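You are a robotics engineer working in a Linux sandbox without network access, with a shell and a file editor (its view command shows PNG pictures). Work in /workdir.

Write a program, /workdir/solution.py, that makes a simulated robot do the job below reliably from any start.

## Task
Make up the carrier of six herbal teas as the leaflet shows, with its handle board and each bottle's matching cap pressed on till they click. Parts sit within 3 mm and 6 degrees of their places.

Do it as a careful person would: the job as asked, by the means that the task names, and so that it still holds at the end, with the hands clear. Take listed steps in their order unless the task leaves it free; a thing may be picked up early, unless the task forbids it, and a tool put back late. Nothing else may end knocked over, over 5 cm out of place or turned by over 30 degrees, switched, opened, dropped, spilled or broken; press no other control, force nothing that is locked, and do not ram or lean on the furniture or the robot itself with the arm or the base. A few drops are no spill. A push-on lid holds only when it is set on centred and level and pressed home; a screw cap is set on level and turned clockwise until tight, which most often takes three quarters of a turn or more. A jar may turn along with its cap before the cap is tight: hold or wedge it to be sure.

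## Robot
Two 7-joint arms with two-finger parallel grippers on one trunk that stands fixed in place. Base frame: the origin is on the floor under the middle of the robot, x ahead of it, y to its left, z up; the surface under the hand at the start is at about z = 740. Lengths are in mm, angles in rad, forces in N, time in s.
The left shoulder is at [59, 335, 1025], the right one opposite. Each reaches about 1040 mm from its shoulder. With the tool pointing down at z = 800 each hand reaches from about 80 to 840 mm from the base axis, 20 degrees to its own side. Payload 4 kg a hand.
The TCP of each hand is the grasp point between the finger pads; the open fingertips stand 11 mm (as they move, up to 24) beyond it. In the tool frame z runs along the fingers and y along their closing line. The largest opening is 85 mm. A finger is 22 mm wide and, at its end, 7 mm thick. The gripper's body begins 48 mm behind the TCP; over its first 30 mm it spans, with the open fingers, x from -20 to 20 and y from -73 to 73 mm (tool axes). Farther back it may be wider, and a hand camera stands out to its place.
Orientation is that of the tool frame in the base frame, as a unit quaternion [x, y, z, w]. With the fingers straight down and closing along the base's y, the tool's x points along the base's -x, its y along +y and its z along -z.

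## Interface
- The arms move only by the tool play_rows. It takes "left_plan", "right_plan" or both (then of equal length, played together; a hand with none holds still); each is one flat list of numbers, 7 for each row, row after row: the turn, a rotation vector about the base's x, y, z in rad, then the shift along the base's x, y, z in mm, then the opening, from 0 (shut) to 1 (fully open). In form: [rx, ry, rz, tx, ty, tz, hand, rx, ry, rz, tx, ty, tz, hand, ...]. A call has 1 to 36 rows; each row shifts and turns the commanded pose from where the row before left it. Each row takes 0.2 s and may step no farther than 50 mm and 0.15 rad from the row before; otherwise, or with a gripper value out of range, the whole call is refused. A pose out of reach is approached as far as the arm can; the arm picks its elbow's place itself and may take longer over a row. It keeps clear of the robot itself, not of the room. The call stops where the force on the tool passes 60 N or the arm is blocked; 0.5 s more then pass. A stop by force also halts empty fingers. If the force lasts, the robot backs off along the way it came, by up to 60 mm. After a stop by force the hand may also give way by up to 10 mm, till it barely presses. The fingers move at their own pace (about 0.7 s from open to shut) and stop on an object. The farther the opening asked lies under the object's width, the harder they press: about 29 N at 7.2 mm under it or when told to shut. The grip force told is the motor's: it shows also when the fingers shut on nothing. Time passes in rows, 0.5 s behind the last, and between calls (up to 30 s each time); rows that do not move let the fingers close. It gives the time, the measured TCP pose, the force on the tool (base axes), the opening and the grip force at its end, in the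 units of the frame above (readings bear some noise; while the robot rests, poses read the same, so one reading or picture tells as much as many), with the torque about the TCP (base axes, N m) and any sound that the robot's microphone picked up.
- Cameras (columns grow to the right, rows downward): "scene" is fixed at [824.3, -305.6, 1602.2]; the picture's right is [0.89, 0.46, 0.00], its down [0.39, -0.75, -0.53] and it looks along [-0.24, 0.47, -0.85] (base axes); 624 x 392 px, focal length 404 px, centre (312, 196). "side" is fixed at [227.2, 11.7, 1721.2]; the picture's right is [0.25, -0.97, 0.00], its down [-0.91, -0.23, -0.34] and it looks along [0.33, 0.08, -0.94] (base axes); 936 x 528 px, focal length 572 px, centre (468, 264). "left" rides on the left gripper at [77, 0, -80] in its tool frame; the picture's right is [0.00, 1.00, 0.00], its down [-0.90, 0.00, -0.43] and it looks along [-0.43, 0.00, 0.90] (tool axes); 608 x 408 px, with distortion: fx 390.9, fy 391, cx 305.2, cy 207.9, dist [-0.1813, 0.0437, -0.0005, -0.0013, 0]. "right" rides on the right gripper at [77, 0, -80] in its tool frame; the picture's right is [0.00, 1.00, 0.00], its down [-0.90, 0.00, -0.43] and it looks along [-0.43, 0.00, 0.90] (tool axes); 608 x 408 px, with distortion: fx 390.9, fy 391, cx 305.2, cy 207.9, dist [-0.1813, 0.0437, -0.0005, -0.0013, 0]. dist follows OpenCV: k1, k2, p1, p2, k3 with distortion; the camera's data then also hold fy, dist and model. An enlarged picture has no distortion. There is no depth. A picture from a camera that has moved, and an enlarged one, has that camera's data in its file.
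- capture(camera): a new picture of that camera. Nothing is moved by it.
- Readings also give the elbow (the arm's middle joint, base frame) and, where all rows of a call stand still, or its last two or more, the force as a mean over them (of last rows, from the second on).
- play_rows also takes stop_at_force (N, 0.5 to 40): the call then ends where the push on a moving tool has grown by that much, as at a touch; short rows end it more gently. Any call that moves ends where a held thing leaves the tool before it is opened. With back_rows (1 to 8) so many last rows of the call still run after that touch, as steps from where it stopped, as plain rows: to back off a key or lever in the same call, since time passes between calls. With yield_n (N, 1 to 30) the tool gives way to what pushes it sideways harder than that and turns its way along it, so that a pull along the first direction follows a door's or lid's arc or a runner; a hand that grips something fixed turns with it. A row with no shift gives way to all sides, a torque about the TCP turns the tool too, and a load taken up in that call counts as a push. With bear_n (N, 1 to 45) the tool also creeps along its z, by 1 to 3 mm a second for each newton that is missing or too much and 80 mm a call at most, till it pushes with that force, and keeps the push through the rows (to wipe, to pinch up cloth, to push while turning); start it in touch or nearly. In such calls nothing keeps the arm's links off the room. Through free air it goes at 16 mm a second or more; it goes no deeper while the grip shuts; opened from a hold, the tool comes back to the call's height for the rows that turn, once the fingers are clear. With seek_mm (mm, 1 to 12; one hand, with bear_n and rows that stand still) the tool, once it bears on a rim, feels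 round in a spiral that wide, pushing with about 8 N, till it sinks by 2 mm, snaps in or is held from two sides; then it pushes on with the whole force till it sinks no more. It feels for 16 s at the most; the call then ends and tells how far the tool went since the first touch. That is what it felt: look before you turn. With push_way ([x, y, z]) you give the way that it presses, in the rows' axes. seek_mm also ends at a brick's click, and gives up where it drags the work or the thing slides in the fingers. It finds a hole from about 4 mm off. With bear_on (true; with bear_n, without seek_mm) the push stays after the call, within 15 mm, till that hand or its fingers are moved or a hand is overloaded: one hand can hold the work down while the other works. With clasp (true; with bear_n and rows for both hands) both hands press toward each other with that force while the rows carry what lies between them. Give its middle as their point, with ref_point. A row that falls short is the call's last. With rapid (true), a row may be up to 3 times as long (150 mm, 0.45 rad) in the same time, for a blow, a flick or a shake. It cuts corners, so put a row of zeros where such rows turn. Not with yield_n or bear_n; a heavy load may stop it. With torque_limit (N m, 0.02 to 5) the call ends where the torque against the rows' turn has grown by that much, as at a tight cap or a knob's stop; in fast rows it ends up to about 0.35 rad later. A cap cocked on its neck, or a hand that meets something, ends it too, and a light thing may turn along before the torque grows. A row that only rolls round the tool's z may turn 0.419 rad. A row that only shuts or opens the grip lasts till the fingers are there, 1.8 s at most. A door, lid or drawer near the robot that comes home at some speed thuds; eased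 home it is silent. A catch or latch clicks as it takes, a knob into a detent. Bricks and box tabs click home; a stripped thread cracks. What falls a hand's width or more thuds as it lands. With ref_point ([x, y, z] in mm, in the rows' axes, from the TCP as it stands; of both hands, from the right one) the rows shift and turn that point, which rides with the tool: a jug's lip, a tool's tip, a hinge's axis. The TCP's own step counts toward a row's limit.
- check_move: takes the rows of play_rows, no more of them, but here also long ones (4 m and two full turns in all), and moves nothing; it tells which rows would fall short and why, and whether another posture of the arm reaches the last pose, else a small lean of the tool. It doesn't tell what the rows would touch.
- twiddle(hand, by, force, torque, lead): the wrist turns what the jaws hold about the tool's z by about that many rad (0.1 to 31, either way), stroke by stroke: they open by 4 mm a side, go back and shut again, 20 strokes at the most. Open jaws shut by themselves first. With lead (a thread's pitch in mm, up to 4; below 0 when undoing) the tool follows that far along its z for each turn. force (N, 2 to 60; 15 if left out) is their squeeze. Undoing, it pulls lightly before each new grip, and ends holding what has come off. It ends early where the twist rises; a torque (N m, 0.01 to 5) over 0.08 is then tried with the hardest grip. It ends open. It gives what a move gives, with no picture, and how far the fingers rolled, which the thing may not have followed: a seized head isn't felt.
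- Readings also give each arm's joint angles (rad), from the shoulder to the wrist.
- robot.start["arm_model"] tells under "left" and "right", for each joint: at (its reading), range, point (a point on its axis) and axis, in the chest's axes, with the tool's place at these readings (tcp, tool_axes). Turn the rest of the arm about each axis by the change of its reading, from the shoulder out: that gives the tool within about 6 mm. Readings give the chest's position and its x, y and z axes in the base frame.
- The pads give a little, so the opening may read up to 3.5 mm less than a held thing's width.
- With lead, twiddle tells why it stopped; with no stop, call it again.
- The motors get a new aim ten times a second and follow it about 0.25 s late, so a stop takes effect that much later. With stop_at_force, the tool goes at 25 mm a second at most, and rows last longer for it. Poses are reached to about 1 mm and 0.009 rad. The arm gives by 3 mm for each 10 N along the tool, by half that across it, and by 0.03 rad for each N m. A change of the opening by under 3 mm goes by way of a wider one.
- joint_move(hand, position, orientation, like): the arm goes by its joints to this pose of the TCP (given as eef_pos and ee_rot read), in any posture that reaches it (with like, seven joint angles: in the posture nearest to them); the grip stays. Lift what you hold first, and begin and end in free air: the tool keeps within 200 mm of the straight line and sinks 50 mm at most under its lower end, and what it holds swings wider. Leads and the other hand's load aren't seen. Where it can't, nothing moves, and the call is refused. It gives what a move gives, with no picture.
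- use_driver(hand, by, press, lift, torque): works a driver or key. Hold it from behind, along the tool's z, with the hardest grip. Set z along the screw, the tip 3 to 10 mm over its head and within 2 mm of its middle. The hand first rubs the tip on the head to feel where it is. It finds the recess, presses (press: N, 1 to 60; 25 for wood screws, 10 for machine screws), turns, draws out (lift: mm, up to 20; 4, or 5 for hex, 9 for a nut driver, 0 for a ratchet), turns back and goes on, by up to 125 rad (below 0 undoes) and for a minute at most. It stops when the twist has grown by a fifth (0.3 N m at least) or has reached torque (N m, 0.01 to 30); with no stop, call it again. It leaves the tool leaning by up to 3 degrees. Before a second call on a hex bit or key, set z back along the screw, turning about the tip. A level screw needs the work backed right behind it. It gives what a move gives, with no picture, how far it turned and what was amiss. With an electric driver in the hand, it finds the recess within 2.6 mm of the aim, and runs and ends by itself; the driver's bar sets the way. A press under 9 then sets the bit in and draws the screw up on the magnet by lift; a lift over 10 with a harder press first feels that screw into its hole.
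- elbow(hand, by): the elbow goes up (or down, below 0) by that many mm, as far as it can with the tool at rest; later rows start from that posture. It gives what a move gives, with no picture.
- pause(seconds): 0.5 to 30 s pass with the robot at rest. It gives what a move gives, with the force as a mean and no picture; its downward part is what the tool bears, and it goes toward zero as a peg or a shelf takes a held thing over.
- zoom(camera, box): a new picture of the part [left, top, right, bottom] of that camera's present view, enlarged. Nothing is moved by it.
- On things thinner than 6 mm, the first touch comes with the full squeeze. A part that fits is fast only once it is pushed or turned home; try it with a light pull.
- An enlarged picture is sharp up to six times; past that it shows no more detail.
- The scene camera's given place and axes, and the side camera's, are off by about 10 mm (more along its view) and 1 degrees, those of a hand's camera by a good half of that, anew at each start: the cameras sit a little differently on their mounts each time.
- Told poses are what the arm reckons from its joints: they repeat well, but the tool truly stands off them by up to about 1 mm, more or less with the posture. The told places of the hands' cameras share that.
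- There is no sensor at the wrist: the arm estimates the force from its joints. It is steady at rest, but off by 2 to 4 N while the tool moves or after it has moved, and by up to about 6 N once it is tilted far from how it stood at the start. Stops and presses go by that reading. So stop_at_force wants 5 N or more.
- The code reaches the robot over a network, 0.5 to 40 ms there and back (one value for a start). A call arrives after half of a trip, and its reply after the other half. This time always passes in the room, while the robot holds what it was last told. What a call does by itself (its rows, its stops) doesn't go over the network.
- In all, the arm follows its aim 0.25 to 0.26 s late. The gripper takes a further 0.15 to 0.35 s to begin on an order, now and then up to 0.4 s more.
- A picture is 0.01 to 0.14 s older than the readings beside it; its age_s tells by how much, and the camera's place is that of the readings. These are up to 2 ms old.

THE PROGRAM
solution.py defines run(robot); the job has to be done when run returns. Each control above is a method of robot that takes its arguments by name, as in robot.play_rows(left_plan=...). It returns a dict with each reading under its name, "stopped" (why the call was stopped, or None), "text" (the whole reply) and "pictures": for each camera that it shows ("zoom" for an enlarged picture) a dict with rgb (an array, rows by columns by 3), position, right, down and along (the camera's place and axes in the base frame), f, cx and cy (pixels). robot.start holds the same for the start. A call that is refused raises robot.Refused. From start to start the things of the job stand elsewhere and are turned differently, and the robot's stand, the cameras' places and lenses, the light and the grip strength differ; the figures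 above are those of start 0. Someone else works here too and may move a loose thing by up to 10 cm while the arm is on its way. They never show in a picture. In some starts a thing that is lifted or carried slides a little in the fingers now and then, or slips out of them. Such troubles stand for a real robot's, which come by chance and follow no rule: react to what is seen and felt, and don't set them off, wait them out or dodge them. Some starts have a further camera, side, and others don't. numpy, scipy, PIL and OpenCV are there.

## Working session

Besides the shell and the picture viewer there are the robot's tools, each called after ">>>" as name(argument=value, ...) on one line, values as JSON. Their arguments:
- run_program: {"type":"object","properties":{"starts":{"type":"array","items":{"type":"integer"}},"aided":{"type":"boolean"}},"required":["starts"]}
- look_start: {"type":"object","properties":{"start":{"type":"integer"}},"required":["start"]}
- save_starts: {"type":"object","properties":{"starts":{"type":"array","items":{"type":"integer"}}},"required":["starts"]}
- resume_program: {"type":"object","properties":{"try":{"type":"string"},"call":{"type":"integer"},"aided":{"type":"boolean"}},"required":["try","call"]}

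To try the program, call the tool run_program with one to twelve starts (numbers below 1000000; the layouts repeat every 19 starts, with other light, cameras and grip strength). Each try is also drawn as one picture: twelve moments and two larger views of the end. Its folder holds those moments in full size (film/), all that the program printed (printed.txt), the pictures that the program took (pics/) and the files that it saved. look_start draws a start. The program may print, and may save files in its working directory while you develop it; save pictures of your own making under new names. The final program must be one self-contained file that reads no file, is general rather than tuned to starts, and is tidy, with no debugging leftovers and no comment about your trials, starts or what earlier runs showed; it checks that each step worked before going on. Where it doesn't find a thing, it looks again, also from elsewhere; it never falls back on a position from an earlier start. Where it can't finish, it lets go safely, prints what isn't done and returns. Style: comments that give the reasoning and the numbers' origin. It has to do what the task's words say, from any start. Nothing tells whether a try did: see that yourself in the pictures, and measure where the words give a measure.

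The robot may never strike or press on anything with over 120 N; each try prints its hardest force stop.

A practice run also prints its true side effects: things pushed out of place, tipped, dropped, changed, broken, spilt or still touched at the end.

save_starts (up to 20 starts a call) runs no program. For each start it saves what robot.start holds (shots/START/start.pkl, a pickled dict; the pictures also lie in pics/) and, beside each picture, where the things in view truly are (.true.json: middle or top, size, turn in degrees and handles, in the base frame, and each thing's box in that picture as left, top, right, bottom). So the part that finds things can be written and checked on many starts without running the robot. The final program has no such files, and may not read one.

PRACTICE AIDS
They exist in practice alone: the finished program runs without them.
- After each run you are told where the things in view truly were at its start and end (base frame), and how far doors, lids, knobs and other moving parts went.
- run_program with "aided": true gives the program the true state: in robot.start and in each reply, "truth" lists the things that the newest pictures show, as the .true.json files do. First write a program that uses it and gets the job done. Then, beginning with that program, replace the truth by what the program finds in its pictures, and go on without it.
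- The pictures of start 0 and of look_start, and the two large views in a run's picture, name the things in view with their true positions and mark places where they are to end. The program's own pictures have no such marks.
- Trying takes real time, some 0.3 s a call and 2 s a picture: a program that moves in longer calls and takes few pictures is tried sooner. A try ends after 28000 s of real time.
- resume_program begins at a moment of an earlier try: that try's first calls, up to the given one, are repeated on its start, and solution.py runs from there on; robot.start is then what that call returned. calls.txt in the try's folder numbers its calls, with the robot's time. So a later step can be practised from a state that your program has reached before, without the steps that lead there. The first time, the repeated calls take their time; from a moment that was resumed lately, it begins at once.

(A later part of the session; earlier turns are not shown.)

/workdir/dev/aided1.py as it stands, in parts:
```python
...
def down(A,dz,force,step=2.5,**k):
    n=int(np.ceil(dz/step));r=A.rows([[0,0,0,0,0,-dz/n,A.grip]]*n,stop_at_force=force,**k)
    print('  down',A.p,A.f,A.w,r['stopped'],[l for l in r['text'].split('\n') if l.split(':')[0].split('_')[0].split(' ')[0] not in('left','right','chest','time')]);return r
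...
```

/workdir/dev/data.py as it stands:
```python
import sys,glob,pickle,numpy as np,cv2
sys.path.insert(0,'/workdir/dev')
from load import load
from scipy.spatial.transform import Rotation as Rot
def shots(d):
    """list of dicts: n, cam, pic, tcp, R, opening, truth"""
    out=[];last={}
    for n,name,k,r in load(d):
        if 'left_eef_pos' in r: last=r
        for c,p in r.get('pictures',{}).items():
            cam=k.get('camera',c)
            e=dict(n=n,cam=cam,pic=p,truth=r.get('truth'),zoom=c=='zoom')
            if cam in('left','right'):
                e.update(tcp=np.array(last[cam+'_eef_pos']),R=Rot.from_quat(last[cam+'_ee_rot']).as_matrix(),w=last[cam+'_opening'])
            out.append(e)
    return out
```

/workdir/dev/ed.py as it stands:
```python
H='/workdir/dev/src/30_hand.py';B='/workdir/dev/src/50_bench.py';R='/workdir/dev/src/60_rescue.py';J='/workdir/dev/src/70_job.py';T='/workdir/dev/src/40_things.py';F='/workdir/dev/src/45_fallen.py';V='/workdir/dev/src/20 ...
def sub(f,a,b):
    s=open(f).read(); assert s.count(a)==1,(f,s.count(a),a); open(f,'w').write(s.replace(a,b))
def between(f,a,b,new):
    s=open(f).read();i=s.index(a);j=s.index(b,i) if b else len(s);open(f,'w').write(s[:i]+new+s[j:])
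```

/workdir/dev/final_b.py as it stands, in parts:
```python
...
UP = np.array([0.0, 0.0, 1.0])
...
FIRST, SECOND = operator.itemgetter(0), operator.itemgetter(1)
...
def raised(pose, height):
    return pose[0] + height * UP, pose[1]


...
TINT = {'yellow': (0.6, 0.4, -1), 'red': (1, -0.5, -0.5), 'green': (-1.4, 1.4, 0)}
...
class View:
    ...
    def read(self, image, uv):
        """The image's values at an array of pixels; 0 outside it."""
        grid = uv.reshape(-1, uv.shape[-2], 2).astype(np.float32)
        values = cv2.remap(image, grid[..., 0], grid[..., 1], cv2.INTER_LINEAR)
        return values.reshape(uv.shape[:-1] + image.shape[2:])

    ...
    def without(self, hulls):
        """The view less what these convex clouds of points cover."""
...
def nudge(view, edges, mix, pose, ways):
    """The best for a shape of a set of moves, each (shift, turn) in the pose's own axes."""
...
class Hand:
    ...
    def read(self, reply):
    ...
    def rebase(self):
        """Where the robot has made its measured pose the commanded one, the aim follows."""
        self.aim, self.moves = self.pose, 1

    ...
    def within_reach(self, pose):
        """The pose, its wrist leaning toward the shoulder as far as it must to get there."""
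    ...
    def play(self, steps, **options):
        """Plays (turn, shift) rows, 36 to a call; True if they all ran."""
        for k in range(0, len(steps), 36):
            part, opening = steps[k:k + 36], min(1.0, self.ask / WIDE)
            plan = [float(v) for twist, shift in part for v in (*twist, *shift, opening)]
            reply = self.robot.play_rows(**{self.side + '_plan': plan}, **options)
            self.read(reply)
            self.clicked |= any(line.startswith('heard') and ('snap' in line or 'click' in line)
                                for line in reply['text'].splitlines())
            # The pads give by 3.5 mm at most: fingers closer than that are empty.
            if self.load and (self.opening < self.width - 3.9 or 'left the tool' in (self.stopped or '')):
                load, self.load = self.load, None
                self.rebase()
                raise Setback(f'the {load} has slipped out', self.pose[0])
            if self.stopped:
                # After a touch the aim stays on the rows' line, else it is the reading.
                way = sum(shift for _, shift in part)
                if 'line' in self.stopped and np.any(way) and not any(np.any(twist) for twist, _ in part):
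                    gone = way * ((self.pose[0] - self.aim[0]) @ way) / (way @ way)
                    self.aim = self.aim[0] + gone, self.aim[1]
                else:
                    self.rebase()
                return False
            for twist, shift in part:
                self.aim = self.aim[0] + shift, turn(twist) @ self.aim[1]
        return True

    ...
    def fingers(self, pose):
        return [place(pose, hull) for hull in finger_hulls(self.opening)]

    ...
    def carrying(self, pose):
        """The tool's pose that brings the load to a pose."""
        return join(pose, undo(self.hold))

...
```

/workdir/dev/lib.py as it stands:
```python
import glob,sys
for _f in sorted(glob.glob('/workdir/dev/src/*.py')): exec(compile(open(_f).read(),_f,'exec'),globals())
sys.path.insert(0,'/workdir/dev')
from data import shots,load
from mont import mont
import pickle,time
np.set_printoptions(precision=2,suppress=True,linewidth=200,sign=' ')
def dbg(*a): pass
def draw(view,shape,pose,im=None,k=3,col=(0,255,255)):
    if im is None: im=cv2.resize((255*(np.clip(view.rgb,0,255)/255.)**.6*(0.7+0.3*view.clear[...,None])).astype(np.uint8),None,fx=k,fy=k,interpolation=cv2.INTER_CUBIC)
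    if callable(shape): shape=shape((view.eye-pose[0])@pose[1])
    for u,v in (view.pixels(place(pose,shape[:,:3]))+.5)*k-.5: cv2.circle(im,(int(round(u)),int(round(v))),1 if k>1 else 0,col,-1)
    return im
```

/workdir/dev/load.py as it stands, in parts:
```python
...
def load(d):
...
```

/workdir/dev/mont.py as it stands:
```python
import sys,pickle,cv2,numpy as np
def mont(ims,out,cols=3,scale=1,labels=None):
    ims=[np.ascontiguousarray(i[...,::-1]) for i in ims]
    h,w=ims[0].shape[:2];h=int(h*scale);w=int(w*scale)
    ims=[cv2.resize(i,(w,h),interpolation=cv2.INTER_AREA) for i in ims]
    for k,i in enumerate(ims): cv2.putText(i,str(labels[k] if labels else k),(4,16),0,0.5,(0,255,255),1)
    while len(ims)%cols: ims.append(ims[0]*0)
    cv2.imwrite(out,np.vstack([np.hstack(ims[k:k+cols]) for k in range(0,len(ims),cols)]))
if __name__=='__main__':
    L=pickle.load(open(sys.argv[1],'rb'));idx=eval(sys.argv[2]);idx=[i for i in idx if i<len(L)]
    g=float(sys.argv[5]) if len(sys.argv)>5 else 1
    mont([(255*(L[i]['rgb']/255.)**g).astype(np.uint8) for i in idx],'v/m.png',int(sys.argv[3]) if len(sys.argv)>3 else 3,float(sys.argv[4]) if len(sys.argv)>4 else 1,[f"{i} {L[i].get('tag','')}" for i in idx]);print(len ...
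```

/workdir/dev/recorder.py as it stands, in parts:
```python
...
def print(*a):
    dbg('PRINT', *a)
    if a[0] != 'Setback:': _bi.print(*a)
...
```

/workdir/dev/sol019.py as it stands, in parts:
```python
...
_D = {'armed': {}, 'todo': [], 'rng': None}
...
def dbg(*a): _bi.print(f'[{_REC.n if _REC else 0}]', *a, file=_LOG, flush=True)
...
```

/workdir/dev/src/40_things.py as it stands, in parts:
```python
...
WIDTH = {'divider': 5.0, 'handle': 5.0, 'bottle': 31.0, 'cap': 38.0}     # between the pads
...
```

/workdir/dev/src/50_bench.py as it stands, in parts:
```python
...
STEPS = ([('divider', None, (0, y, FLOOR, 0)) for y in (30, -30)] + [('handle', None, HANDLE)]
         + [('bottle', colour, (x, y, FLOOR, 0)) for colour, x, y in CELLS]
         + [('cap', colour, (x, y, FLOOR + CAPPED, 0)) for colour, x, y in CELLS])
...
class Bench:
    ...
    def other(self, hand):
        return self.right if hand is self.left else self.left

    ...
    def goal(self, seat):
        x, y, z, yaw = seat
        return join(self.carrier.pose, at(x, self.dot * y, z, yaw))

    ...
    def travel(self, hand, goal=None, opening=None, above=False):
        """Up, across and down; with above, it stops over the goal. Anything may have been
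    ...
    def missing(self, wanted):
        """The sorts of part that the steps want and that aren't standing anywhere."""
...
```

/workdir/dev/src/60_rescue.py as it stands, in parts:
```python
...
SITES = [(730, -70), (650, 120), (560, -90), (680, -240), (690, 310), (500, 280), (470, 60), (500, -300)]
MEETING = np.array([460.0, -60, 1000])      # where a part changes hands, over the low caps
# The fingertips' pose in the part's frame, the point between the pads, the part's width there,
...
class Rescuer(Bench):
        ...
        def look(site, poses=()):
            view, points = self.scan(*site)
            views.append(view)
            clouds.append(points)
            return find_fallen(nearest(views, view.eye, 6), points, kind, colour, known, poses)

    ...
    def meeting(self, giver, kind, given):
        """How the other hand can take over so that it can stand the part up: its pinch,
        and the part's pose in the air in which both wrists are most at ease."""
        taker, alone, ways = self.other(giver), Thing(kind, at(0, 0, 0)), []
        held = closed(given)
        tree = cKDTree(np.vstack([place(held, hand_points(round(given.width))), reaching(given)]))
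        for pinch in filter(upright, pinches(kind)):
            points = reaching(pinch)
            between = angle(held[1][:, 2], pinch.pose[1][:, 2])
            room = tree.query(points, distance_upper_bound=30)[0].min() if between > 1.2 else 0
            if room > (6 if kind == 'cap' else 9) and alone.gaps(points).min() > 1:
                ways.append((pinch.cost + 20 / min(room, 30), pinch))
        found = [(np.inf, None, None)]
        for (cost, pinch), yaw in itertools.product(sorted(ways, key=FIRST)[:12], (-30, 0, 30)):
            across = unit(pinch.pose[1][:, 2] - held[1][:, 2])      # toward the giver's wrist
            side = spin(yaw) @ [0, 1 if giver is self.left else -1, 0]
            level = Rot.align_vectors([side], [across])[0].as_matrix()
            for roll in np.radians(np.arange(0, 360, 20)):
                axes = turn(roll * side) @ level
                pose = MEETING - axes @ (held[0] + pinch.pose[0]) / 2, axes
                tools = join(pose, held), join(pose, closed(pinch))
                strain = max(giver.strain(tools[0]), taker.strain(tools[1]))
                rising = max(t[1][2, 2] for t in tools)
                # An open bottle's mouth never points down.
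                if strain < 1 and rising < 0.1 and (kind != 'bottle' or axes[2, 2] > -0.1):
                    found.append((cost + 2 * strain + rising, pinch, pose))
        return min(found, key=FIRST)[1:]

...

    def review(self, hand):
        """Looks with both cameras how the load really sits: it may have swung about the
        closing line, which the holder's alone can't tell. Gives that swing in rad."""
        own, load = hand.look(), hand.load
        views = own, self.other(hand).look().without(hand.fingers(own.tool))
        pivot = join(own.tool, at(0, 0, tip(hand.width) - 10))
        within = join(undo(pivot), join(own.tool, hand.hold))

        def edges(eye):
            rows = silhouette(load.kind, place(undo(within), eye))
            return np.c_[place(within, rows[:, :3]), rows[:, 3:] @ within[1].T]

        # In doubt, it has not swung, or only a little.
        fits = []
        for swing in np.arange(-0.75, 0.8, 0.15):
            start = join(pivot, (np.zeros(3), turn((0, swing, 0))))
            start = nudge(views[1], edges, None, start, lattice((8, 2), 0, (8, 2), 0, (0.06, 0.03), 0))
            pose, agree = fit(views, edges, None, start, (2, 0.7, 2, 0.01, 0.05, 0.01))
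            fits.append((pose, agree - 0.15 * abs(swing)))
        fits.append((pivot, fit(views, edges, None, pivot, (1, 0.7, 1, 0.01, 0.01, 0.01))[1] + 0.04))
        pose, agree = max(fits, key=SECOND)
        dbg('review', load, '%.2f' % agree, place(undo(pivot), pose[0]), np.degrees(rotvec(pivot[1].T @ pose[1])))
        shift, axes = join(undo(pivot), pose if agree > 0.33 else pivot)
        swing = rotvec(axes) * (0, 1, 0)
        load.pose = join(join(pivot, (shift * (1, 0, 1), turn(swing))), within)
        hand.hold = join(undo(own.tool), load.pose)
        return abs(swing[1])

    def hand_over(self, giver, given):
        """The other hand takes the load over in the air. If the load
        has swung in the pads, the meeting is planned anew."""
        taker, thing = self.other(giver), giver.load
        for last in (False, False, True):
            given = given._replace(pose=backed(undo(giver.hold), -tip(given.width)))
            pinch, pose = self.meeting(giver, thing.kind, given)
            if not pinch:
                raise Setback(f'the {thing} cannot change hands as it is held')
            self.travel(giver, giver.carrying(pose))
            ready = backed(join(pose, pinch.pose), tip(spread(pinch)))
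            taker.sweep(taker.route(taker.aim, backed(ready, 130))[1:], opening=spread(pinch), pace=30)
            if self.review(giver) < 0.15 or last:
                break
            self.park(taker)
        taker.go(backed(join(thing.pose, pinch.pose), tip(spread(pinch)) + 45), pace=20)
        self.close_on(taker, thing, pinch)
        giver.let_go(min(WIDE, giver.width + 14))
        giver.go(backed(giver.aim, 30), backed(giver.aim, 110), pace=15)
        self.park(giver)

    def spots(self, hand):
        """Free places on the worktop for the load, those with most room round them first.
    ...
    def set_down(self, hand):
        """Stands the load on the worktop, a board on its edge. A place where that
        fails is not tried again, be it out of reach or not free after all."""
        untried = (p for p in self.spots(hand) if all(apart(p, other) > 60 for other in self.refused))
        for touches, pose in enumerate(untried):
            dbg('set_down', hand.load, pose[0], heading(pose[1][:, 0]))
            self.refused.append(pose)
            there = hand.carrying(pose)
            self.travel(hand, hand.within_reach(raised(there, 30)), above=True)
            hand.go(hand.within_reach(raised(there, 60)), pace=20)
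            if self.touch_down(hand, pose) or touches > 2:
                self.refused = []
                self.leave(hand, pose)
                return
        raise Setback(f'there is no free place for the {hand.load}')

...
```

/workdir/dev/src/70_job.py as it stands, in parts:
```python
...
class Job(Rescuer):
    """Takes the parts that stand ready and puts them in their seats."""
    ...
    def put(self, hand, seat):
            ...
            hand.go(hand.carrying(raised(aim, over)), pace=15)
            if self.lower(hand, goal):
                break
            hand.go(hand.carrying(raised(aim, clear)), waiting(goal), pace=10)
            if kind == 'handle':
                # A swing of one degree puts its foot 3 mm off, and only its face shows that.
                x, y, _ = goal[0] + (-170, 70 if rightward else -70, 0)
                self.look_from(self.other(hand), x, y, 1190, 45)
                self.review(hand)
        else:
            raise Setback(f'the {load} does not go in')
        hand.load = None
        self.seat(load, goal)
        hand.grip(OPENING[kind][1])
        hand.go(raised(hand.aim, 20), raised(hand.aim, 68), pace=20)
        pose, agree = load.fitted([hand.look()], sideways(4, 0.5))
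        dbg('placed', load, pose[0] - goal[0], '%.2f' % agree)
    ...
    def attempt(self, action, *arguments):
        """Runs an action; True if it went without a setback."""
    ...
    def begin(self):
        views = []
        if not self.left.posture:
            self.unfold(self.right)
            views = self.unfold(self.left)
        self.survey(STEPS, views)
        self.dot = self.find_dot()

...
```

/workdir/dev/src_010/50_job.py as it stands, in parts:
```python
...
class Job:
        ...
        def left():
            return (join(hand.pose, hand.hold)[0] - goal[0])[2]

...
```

```bash
cd /workdir/dev && cat > t_sw.py <<'E'
from lib import *
import sys
d,a,b,name=sys.argv[1],int(sys.argv[2]),int(sys.argv[3]),sys.argv[4]
L=load('/workdir/runs/'+d)
for n,nm,k,r in L[a:b]:
    T=[t for t in (r.get('truth') or []) if name in t.get('name','')]
    print(n,nm,list(r.get('pictures',{})) if r.get('pictures') else '', np.round(r.get('right_eef_pos',0)), r.get('right_opening'), [{k:v for k,v in t.items() if k not in('name','box','boxes','size')} for t in T][:3])
E
python t_sw.py 032_start122 246 272 'red tea' | cut -c1-330; cat recorder.py | head -50
```

```text
246 play_rows  [ 361. -420. 1090.] 54.7 [{'centre': [649.0, 125.0, 810.0], 'yaw': 41.0, 'tilt': 0, 'foot_top_z': [748.0, 872.0]}, {'centre': [471.0, 50.0, 978.0], 'yaw': 121.0, 'tilt': 74, 'foot_top_z': [931.0, 1026.0]}]
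247 play_rows  [ 361. -421. 1090.] 54.7 [{'centre': [649.0, 125.0, 810.0], 'yaw': 41.0, 'tilt': 0, 'foot_top_z': [748.0, 872.0]}, {'centre': [458.0, -44.0, 984.0], 'yaw': 161.0, 'tilt': 57, 'foot_top_z': [920.0, 1048.0]}]
248 play_rows  [ 479. -217. 1094.] 40.8 [{'centre': [649.0, 125.0, 810.0], 'yaw': 41.0, 'tilt': 0, 'foot_top_z': [748.0, 872.0]}, {'centre': [458.0, -44.0, 984.0], 'yaw': 161.0, 'tilt': 57, 'foot_top_z': [920.0, 1048.0]}]
249 capture ['left'] 0 None [{'centre': [649.0, 125.0, 810.0], 'yaw': 41.0, 'tilt': 0, 'foot_top_z': [748.0, 872.0]}, {'centre': [458.0, -44.0, 984.0], 'yaw': 161.0, 'tilt': 57, 'foot_top_z': [920.0, 1048.0]}]
250 capture ['right'] 0 None [{'centre': [649.0, 125.0, 810.0], 'yaw': 41.0, 'tilt': 0, 'foot_top_z': [748.0, 872.0]}, {'centre': [458.0, -44.0, 984.0], 'yaw': 161.0, 'tilt': 57, 'foot_top_z': [920.0, 1048.0]}]
251 play_rows  [ 471. -146. 1048.] 40.8 [{'centre': [649.0, 125.0, 810.0], 'yaw': 41.0, 'tilt': 0, 'foot_top_z': [748.0, 872.0]}, {'centre': [458.0, -44.0, 984.0], 'yaw': 161.0, 'tilt': 57, 'foot_top_z': [920.0, 1048.0]}]
252 capture ['right'] 0 None [{'centre': [649.0, 125.0, 810.0], 'yaw': 41.0, 'tilt': 0, 'foot_top_z': [748.0, 872.0]}, {'centre': [458.0, -44.0, 984.0], 'yaw': 161.0, 'tilt': 57, 'foot_top_z': [920.0, 1048.0]}]
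253 play_rows  [ 469. -139. 1044.] 40.8 [{'centre': [649.0, 125.0, 810.0], 'yaw': 41.0, 'tilt': 0, 'foot_top_z': [748.0, 872.0]}, {'centre': [458.0, -44.0, 984.0], 'yaw': 161.0, 'tilt': 57, 'foot_top_z': [920.0, 1048.0]}]
254 play_rows  [ 466. -109. 1026.] 40.8 [{'centre': [649.0, 125.0, 810.0], 'yaw': 41.0, 'tilt': 0, 'foot_top_z': [748.0, 872.0]}, {'centre': [458.0, -44.0, 984.0], 'yaw': 161.0, 'tilt': 57, 'foot_top_z': [920.0, 1048.0]}]
255 play_rows  [ 466. -110. 1026.] 40.8 [{'centre': [649.0, 125.0, 810.0], 'yaw': 41.0, 'tilt': 0, 'foot_top_z': [748.0, 872.0]}, {'centre': [458.0, -44.0, 984.0], 'yaw': 161.0, 'tilt': 57, 'foot_top_z': [920.0, 1048.0]}]
256 play_rows  [ 466. -111. 1026.] 30.4 [{'centre': [649.0, 125.0, 810.0], 'yaw': 41.0, 'tilt': 0, 'foot_top_z': [748.0, 872.0]}, {'centre': [458.0, -43.0, 985.0], 'yaw': 161.0, 'tilt': 57, 'foot_top_z': [921.0, 1048.0]}]
257 play_rows  [ 465. -110. 1026.] 30.4 [{'centre': [649.0, 125.0, 810.0], 'yaw': 41.0, 'tilt': 0, 'foot_top_z': [748.0, 872.0]}, {'centre': [458.0, -47.0, 977.0], 'yaw': 156.0, 'tilt': 49, 'foot_top_z': [909.0, 1045.0]}]
258 play_rows  [ 466. -110. 1026.] 30.4 [{'centre': [649.0, 125.0, 810.0], 'yaw': 41.0, 'tilt': 0, 'foot_top_z': [748.0, 872.0]}, {'centre': [465.0, -77.0, 959.0], 'yaw': 145.0, 'tilt': 14, 'foot_top_z': [890.0, 1028.0]}]
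259 play_rows  [ 466. -110. 1026.] 30.4 [{'centre': [649.0, 125.0, 810.0], 'yaw': 41.0, 'tilt': 0, 'foot_top_z': [748.0, 872.0]}, {'centre': [465.0, -77.0, 959.0], 'yaw': 145.0, 'tilt': 14, 'foot_top_z': [890.0, 1027.0]}]
260 play_rows  [ 466. -110. 1026.] 30.4 [{'centre': [649.0, 125.0, 810.0], 'yaw': 41.0, 'tilt': 0, 'foot_top_z': [748.0, 872.0]}, {'centre': [465.0, -77.0, 959.0], 'yaw': 145.0, 'tilt': 14, 'foot_top_z': [890.0, 1027.0]}]
261 play_rows  [ 466. -140. 1079.] 30.4 [{'centre': [649.0, 125.0, 810.0], 'yaw': 41.0, 'tilt': 0, 'foot_top_z': [748.0, 872.0]}, {'centre': [490.0, -153.0, 1007.0], 'yaw': -159.0, 'tilt': 30, 'foot_top_z': [935.0, 1078.0]}]
262 play_rows  [ 466. -141.  939.] 30.4 [{'centre': [649.0, 125.0, 810.0], 'yaw': 41.0, 'tilt': 0, 'foot_top_z': [748.0, 872.0]}, {'centre': [488.0, -153.0, 866.0], 'yaw': -159.0, 'tilt': 28, 'foot_top_z': [794.0, 937.0]}]
263 play_rows  [ 465. -141.  907.] 30.4 [{'centre': [649.0, 125.0, 810.0], 'yaw': 41.0, 'tilt': 0, 'foot_top_z': [748.0, 872.0]}, {'centre': [488.0, -153.0, 833.0], 'yaw': -159.0, 'tilt': 28, 'foot_top_z': [762.0, 905.0]}]
264 play_rows  [ 466. -140.  883.] 30.4 [{'centre': [649.0, 125.0, 810.0], 'yaw': 41.0, 'tilt': 0, 'foot_top_z': [748.0, 872.0]}, {'centre': [489.0, -153.0, 810.0], 'yaw': -159.0, 'tilt': 28, 'foot_top_z': [738.0, 882.0]}]
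265 play_rows  [ 466. -140.  883.] 30.4 [{'centre': [649.0, 125.0, 810.0], 'yaw': 41.0, 'tilt': 0, 'foot_top_z': [748.0, 872.0]}, {'centre': [489.0, -153.0, 810.0], 'yaw': -159.0, 'tilt': 28, 'foot_top_z': [738.0, 882.0]}]
266 play_rows  [ 466. -140.  883.] 33.7 [{'centre': [649.0, 125.0, 810.0], 'yaw': 41.0, 'tilt': 0, 'foot_top_z': [748.0, 872.0]}, {'centre': [442.0, -121.0, 765.0], 'yaw': -128.0, 'tilt': 90, 'foot_top_z': [729.0, 801.0]}]
267 play_rows  [ 466. -140.  884.] 51.7 [{'centre': [649.0, 125.0, 810.0], 'yaw': 41.0, 'tilt': 0, 'foot_top_z': [748.0, 872.0]}, {'centre': [441.0, -121.0, 765.0], 'yaw': -128.0, 'tilt': 90, 'foot_top_z': [729.0, 801.0]}]
268 play_rows  [ 466. -140.  935.] 51.7 [{'centre': [649.0, 125.0, 810.0], 'yaw': 41.0, 'tilt': 0, 'foot_top_z': [748.0, 872.0]}, {'centre': [441.0, -121.0, 765.0], 'yaw': -128.0, 'tilt': 90, 'foot_top_z': [729.0, 801.0]}]
269 play_rows  [ 360. -420. 1090.] 51.7 [{'centre': [649.0, 125.0, 810.0], 'yaw': 41.0, 'tilt': 0, 'foot_top_z': [748.0, 872.0]}, {'centre': [441.0, -121.0, 765.0], 'yaw': -128.0, 'tilt': 90, 'foot_top_z': [729.0, 801.0]}]
270 play_rows  [ 360. -420. 1090.] 51.7 [{'centre': [649.0, 125.0, 810.0], 'yaw': 41.0, 'tilt': 0, 'foot_top_z': [748.0, 872.0]}, {'centre': [441.0, -121.0, 765.0], 'yaw': -128.0, 'tilt': 90, 'foot_top_z': [729.0, 801.0]}]
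271 play_rows  [ 360. -420. 1090.] 51.7 [{'centre': [649.0, 125.0, 810.0], 'yaw': 41.0, 'tilt': 0, 'foot_top_z': [748.0, 872.0]}, {'centre': [441.0, -121.0, 765.0], 'yaw': -128.0, 'tilt': 90, 'foot_top_z': [729.0, 801.0]}]


# ---- development only: records every call
import cv2 as _cv, pickle as _pk, builtins as _bi, traceback as _tb
_LOG = open('log.txt', 'w')
class _Rec:
    def __init__(s, robot):
        s._r = robot; s.Refused = robot.Refused; s.start = robot.start; s.f = open('rec.pkl', 'wb'); s.n = 0; s._dump('start', {}, robot.start)
    def _dump(s, name, k, r):
        q = dict(r)
        if 'pictures' in q: q['pictures'] = {c: {a: (b if a != 'rgb' else _cv.imencode('.png', b)[1].tobytes()) for a, b in p.items()} for c, p in r['pictures'].items()}
        _pk.dump((s.n, name, k, q), s.f); s.f.flush()
    def __getattr__(s, name):
        def call(**k):
            s.n += 1
            try: r = getattr(s._r, name)(**k)
            except s.Refused as e:
                s._dump(name, k, {'refused': str(e)}); raise
            s._dump(name, k, r); return r
        return call
_run = run
_REC = None
def dbg(*a): _bi.print(f'[{_REC.n if _REC else 0}]', *a, file=_LOG, flush=True)
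def print(*a):
    dbg('PRINT', *a)
    if a[0] != 'Setback:': _bi.print(*a)
def run(robot):
    global _REC
    np.set_printoptions(precision=2, suppress=True, linewidth=200)
    _REC = _Rec(robot)
    try: _run(_REC)
    except Exception:
        dbg(_tb.format_exc()); raise
```

```bash
cd /workdir/dev && cat drop.py build.py short.py
```

```text
# ---- development only: lets some things fall on their way
_play, _take, _init = Hand.play, Job.take, Job.__init__
_D = {'armed': {}, 'todo': [], 'rng': None}


def _init2(self, robot):
    _init(self, robot)
    _D['rng'] = rng = np.random.default_rng(int(abs(robot.start['pictures']['scene']['position'][0]) * 1000))
    _D['todo'] = [int(rng.choice(c)) for c in _CHOICES]
    dbg('TODO', _D['todo'])


def _take2(self, hand, kind, colour, goal):
    _take(self, hand, kind, colour, goal)
    n = 2 if kind == 'handle' else len(self.placed)
    _D['armed'].pop(hand.side, None)
    if n in _D['todo']:
        _D['todo'].remove(n)
        _D['armed'][hand.side] = hand.aim[0][2] + _D['rng'].uniform(*{'divider': (25, 85), 'handle': (20, 85)}.get(kind, (40, 150)))


def _play2(self, steps, **options):
    z = _D['armed'].get(self.side)
    high = np.nonzero(self.aim[0][2] + np.cumsum([s[2] for _, s in steps]) > (z or 0))[0]
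    if not (z and self.load and len(high)) or options:
        return _play(self, steps, **options)
    del _D['armed'][self.side]
    k = int(high[0]) + 1
    steps = steps[:k + 3] + [(np.zeros(3), np.zeros(3))] * 4
    w = (self.width + 4) / WIDE
    plan = [float(v) for i, (t, s) in enumerate(steps) for v in (*t, *s, w if k - 2 <= i < len(steps) - 2 else 0)]
    self.read(self.robot.play_rows(**{self.side + '_plan': plan}))
    dbg('DROP', self.load, k, len(steps), self.pose[0])
    self.aim, self.moves, load, self.load = self.pose, 1, self.load, None
    raise Setback(f'the {load} has slipped out', self.pose[0])


Hand.play, Job.take, Job.__init__ = _play2, _take2, _init2
_CHOICES = [range(3, 9), range(3, 9), range(9, 15), range(9, 15)]
import glob,sys,re
src=''.join(open(f).read() for f in sorted(glob.glob('/workdir/dev/src/*.py')))
if 'final' in sys.argv:
    src=''.join(l for l in src.splitlines(True) if not l.strip().startswith('dbg('))
else:
    for a in sys.argv[1:]: src+=open('/workdir/dev/%s.py'%a).read()
    src+=open('/workdir/dev/recorder.py').read()
compile(src,'solution.py','exec')
open('/workdir/solution.py','w').write(src);print(len(src.splitlines()),'lines')


# ---- development only: ends once the handle is in
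class _Enough(BaseException): pass
_step5 = Job.step
def _step6(self, kind, colour, seat):
    if kind == 'bottle':
        raise _Enough()
    _step5(self, kind, colour, seat)
Job.step = _step6
_work5 = Job.work
def _work6(self):
    try:
        _work5(self)
    except _Enough:
        print('handle in')
Job.work = _work6
```

```bash
cd /workdir/dev && cp -r src src_032 && cat > e2.py <<'E'
from ed import *
sub(H,"""                load, self.load = self.load, None
                self.rebase()
""","""                load, self.load = self.load, None
                self.read(self.robot.pause(seconds=0.5))    # stopped at speed, the arm overshoots
                self.rebase()
""")
sub(R,"""        for (cost, pinch), yaw in itertools.product(sorted(ways, key=FIRST)[:12], (-30, 0, 30)):""",
"""        for (cost, pinch), yaw in itertools.product(sorted(ways, key=FIRST)[:24], (-30, 0, 30)):""")
sub(R,"""                # An open bottle's mouth never points down.
                if strain < 1 and rising < 0.1 and (kind != 'bottle' or axes[2, 2] > -0.1):
                    found.append((cost + 2 * strain + rising, pinch, pose))
""","""                # An open bottle's mouth never points down, and its
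                # weight should not swing it about the taker's closing line.
                swing = SWING * abs(np.cross(axes[:, 2], UP) @ tools[1][1][:, 1]) * (kind == 'bottle')
                if strain < 1 and rising < 0.1 and (kind != 'bottle' or axes[2, 2] > -0.1):
                    found.append((cost + 2 * strain + rising + swing, pinch, pose))
""")
sub(R,"""MEETING = ""","""SWING = 3
MEETING = """)
sub(R,'''    def review(self, hand):
        """Looks with both cameras how the load really sits: it may have swung about the
        closing line, which the holder's alone can't tell. Gives that swing in rad."""
        own, load = hand.look(), hand.load
        views = own, self.other(hand).look().without(hand.fingers(own.tool))
''','''    def review(self, hand, *helpers):
        """Looks how the load really sits, and gives its swing about the closing line in rad.
        For a board, which the holder's camera sees edge-on, the other hand's must help."""
        own, load = hand.look(), hand.load
        views = [own] + [helper.look().without(hand.fingers(own.tool)) for helper in helpers]
''')
sub(R,"start = nudge(views[1], edges","start = nudge(views[-1], edges")
sub(R,"if self.review(giver) < 0.15","if self.review(giver, taker) < 0.15")
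sub(J,"self.review(hand)","self.review(hand, self.other(hand))")
sub(R,'''        untried = (p for p''','''        if hand.width == WIDTH['bottle']:
            # Once tilted, a bottle held by its neck hangs askew by as much as the pads' friction allows.
            for pose in itertools.islice(self.spots(hand), 1):
                self.travel(hand, hand.within_reach(raised(hand.carrying(pose), 30)), above=True)
                self.review(hand)
        untried = (p for p''')
E
python e2.py && cat > bottles.py <<'E'


# ---- development only: drops two bottles and stands them up again, nothing else
def _work7(self):
    global SWING
    self.begin()
    rng = _D['rng']
    for k, colour in enumerate(rng.permutation(list(TINT))[:2]):
        SWING = 3 * (k == 1)
        dbg('ROUND', k, colour)
        _D['todo'] = [0]
        self.attempt(self.take, self.left, 'bottle', colour, self.goal(STEPS[4][2]))
        if self.left.load:
            self.attempt(self.travel, self.left, raised(self.left.carrying(self.goal(STEPS[4][2])), 90), None, True)
        self.upset = True
        for _ in range(4):
            if self.upset:
                self.attempt(self.recover, True)
    print('missing', self.missing(STEPS))
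Job.work = _work7
E
python build.py drop bottles
```

```text
2363 lines
```

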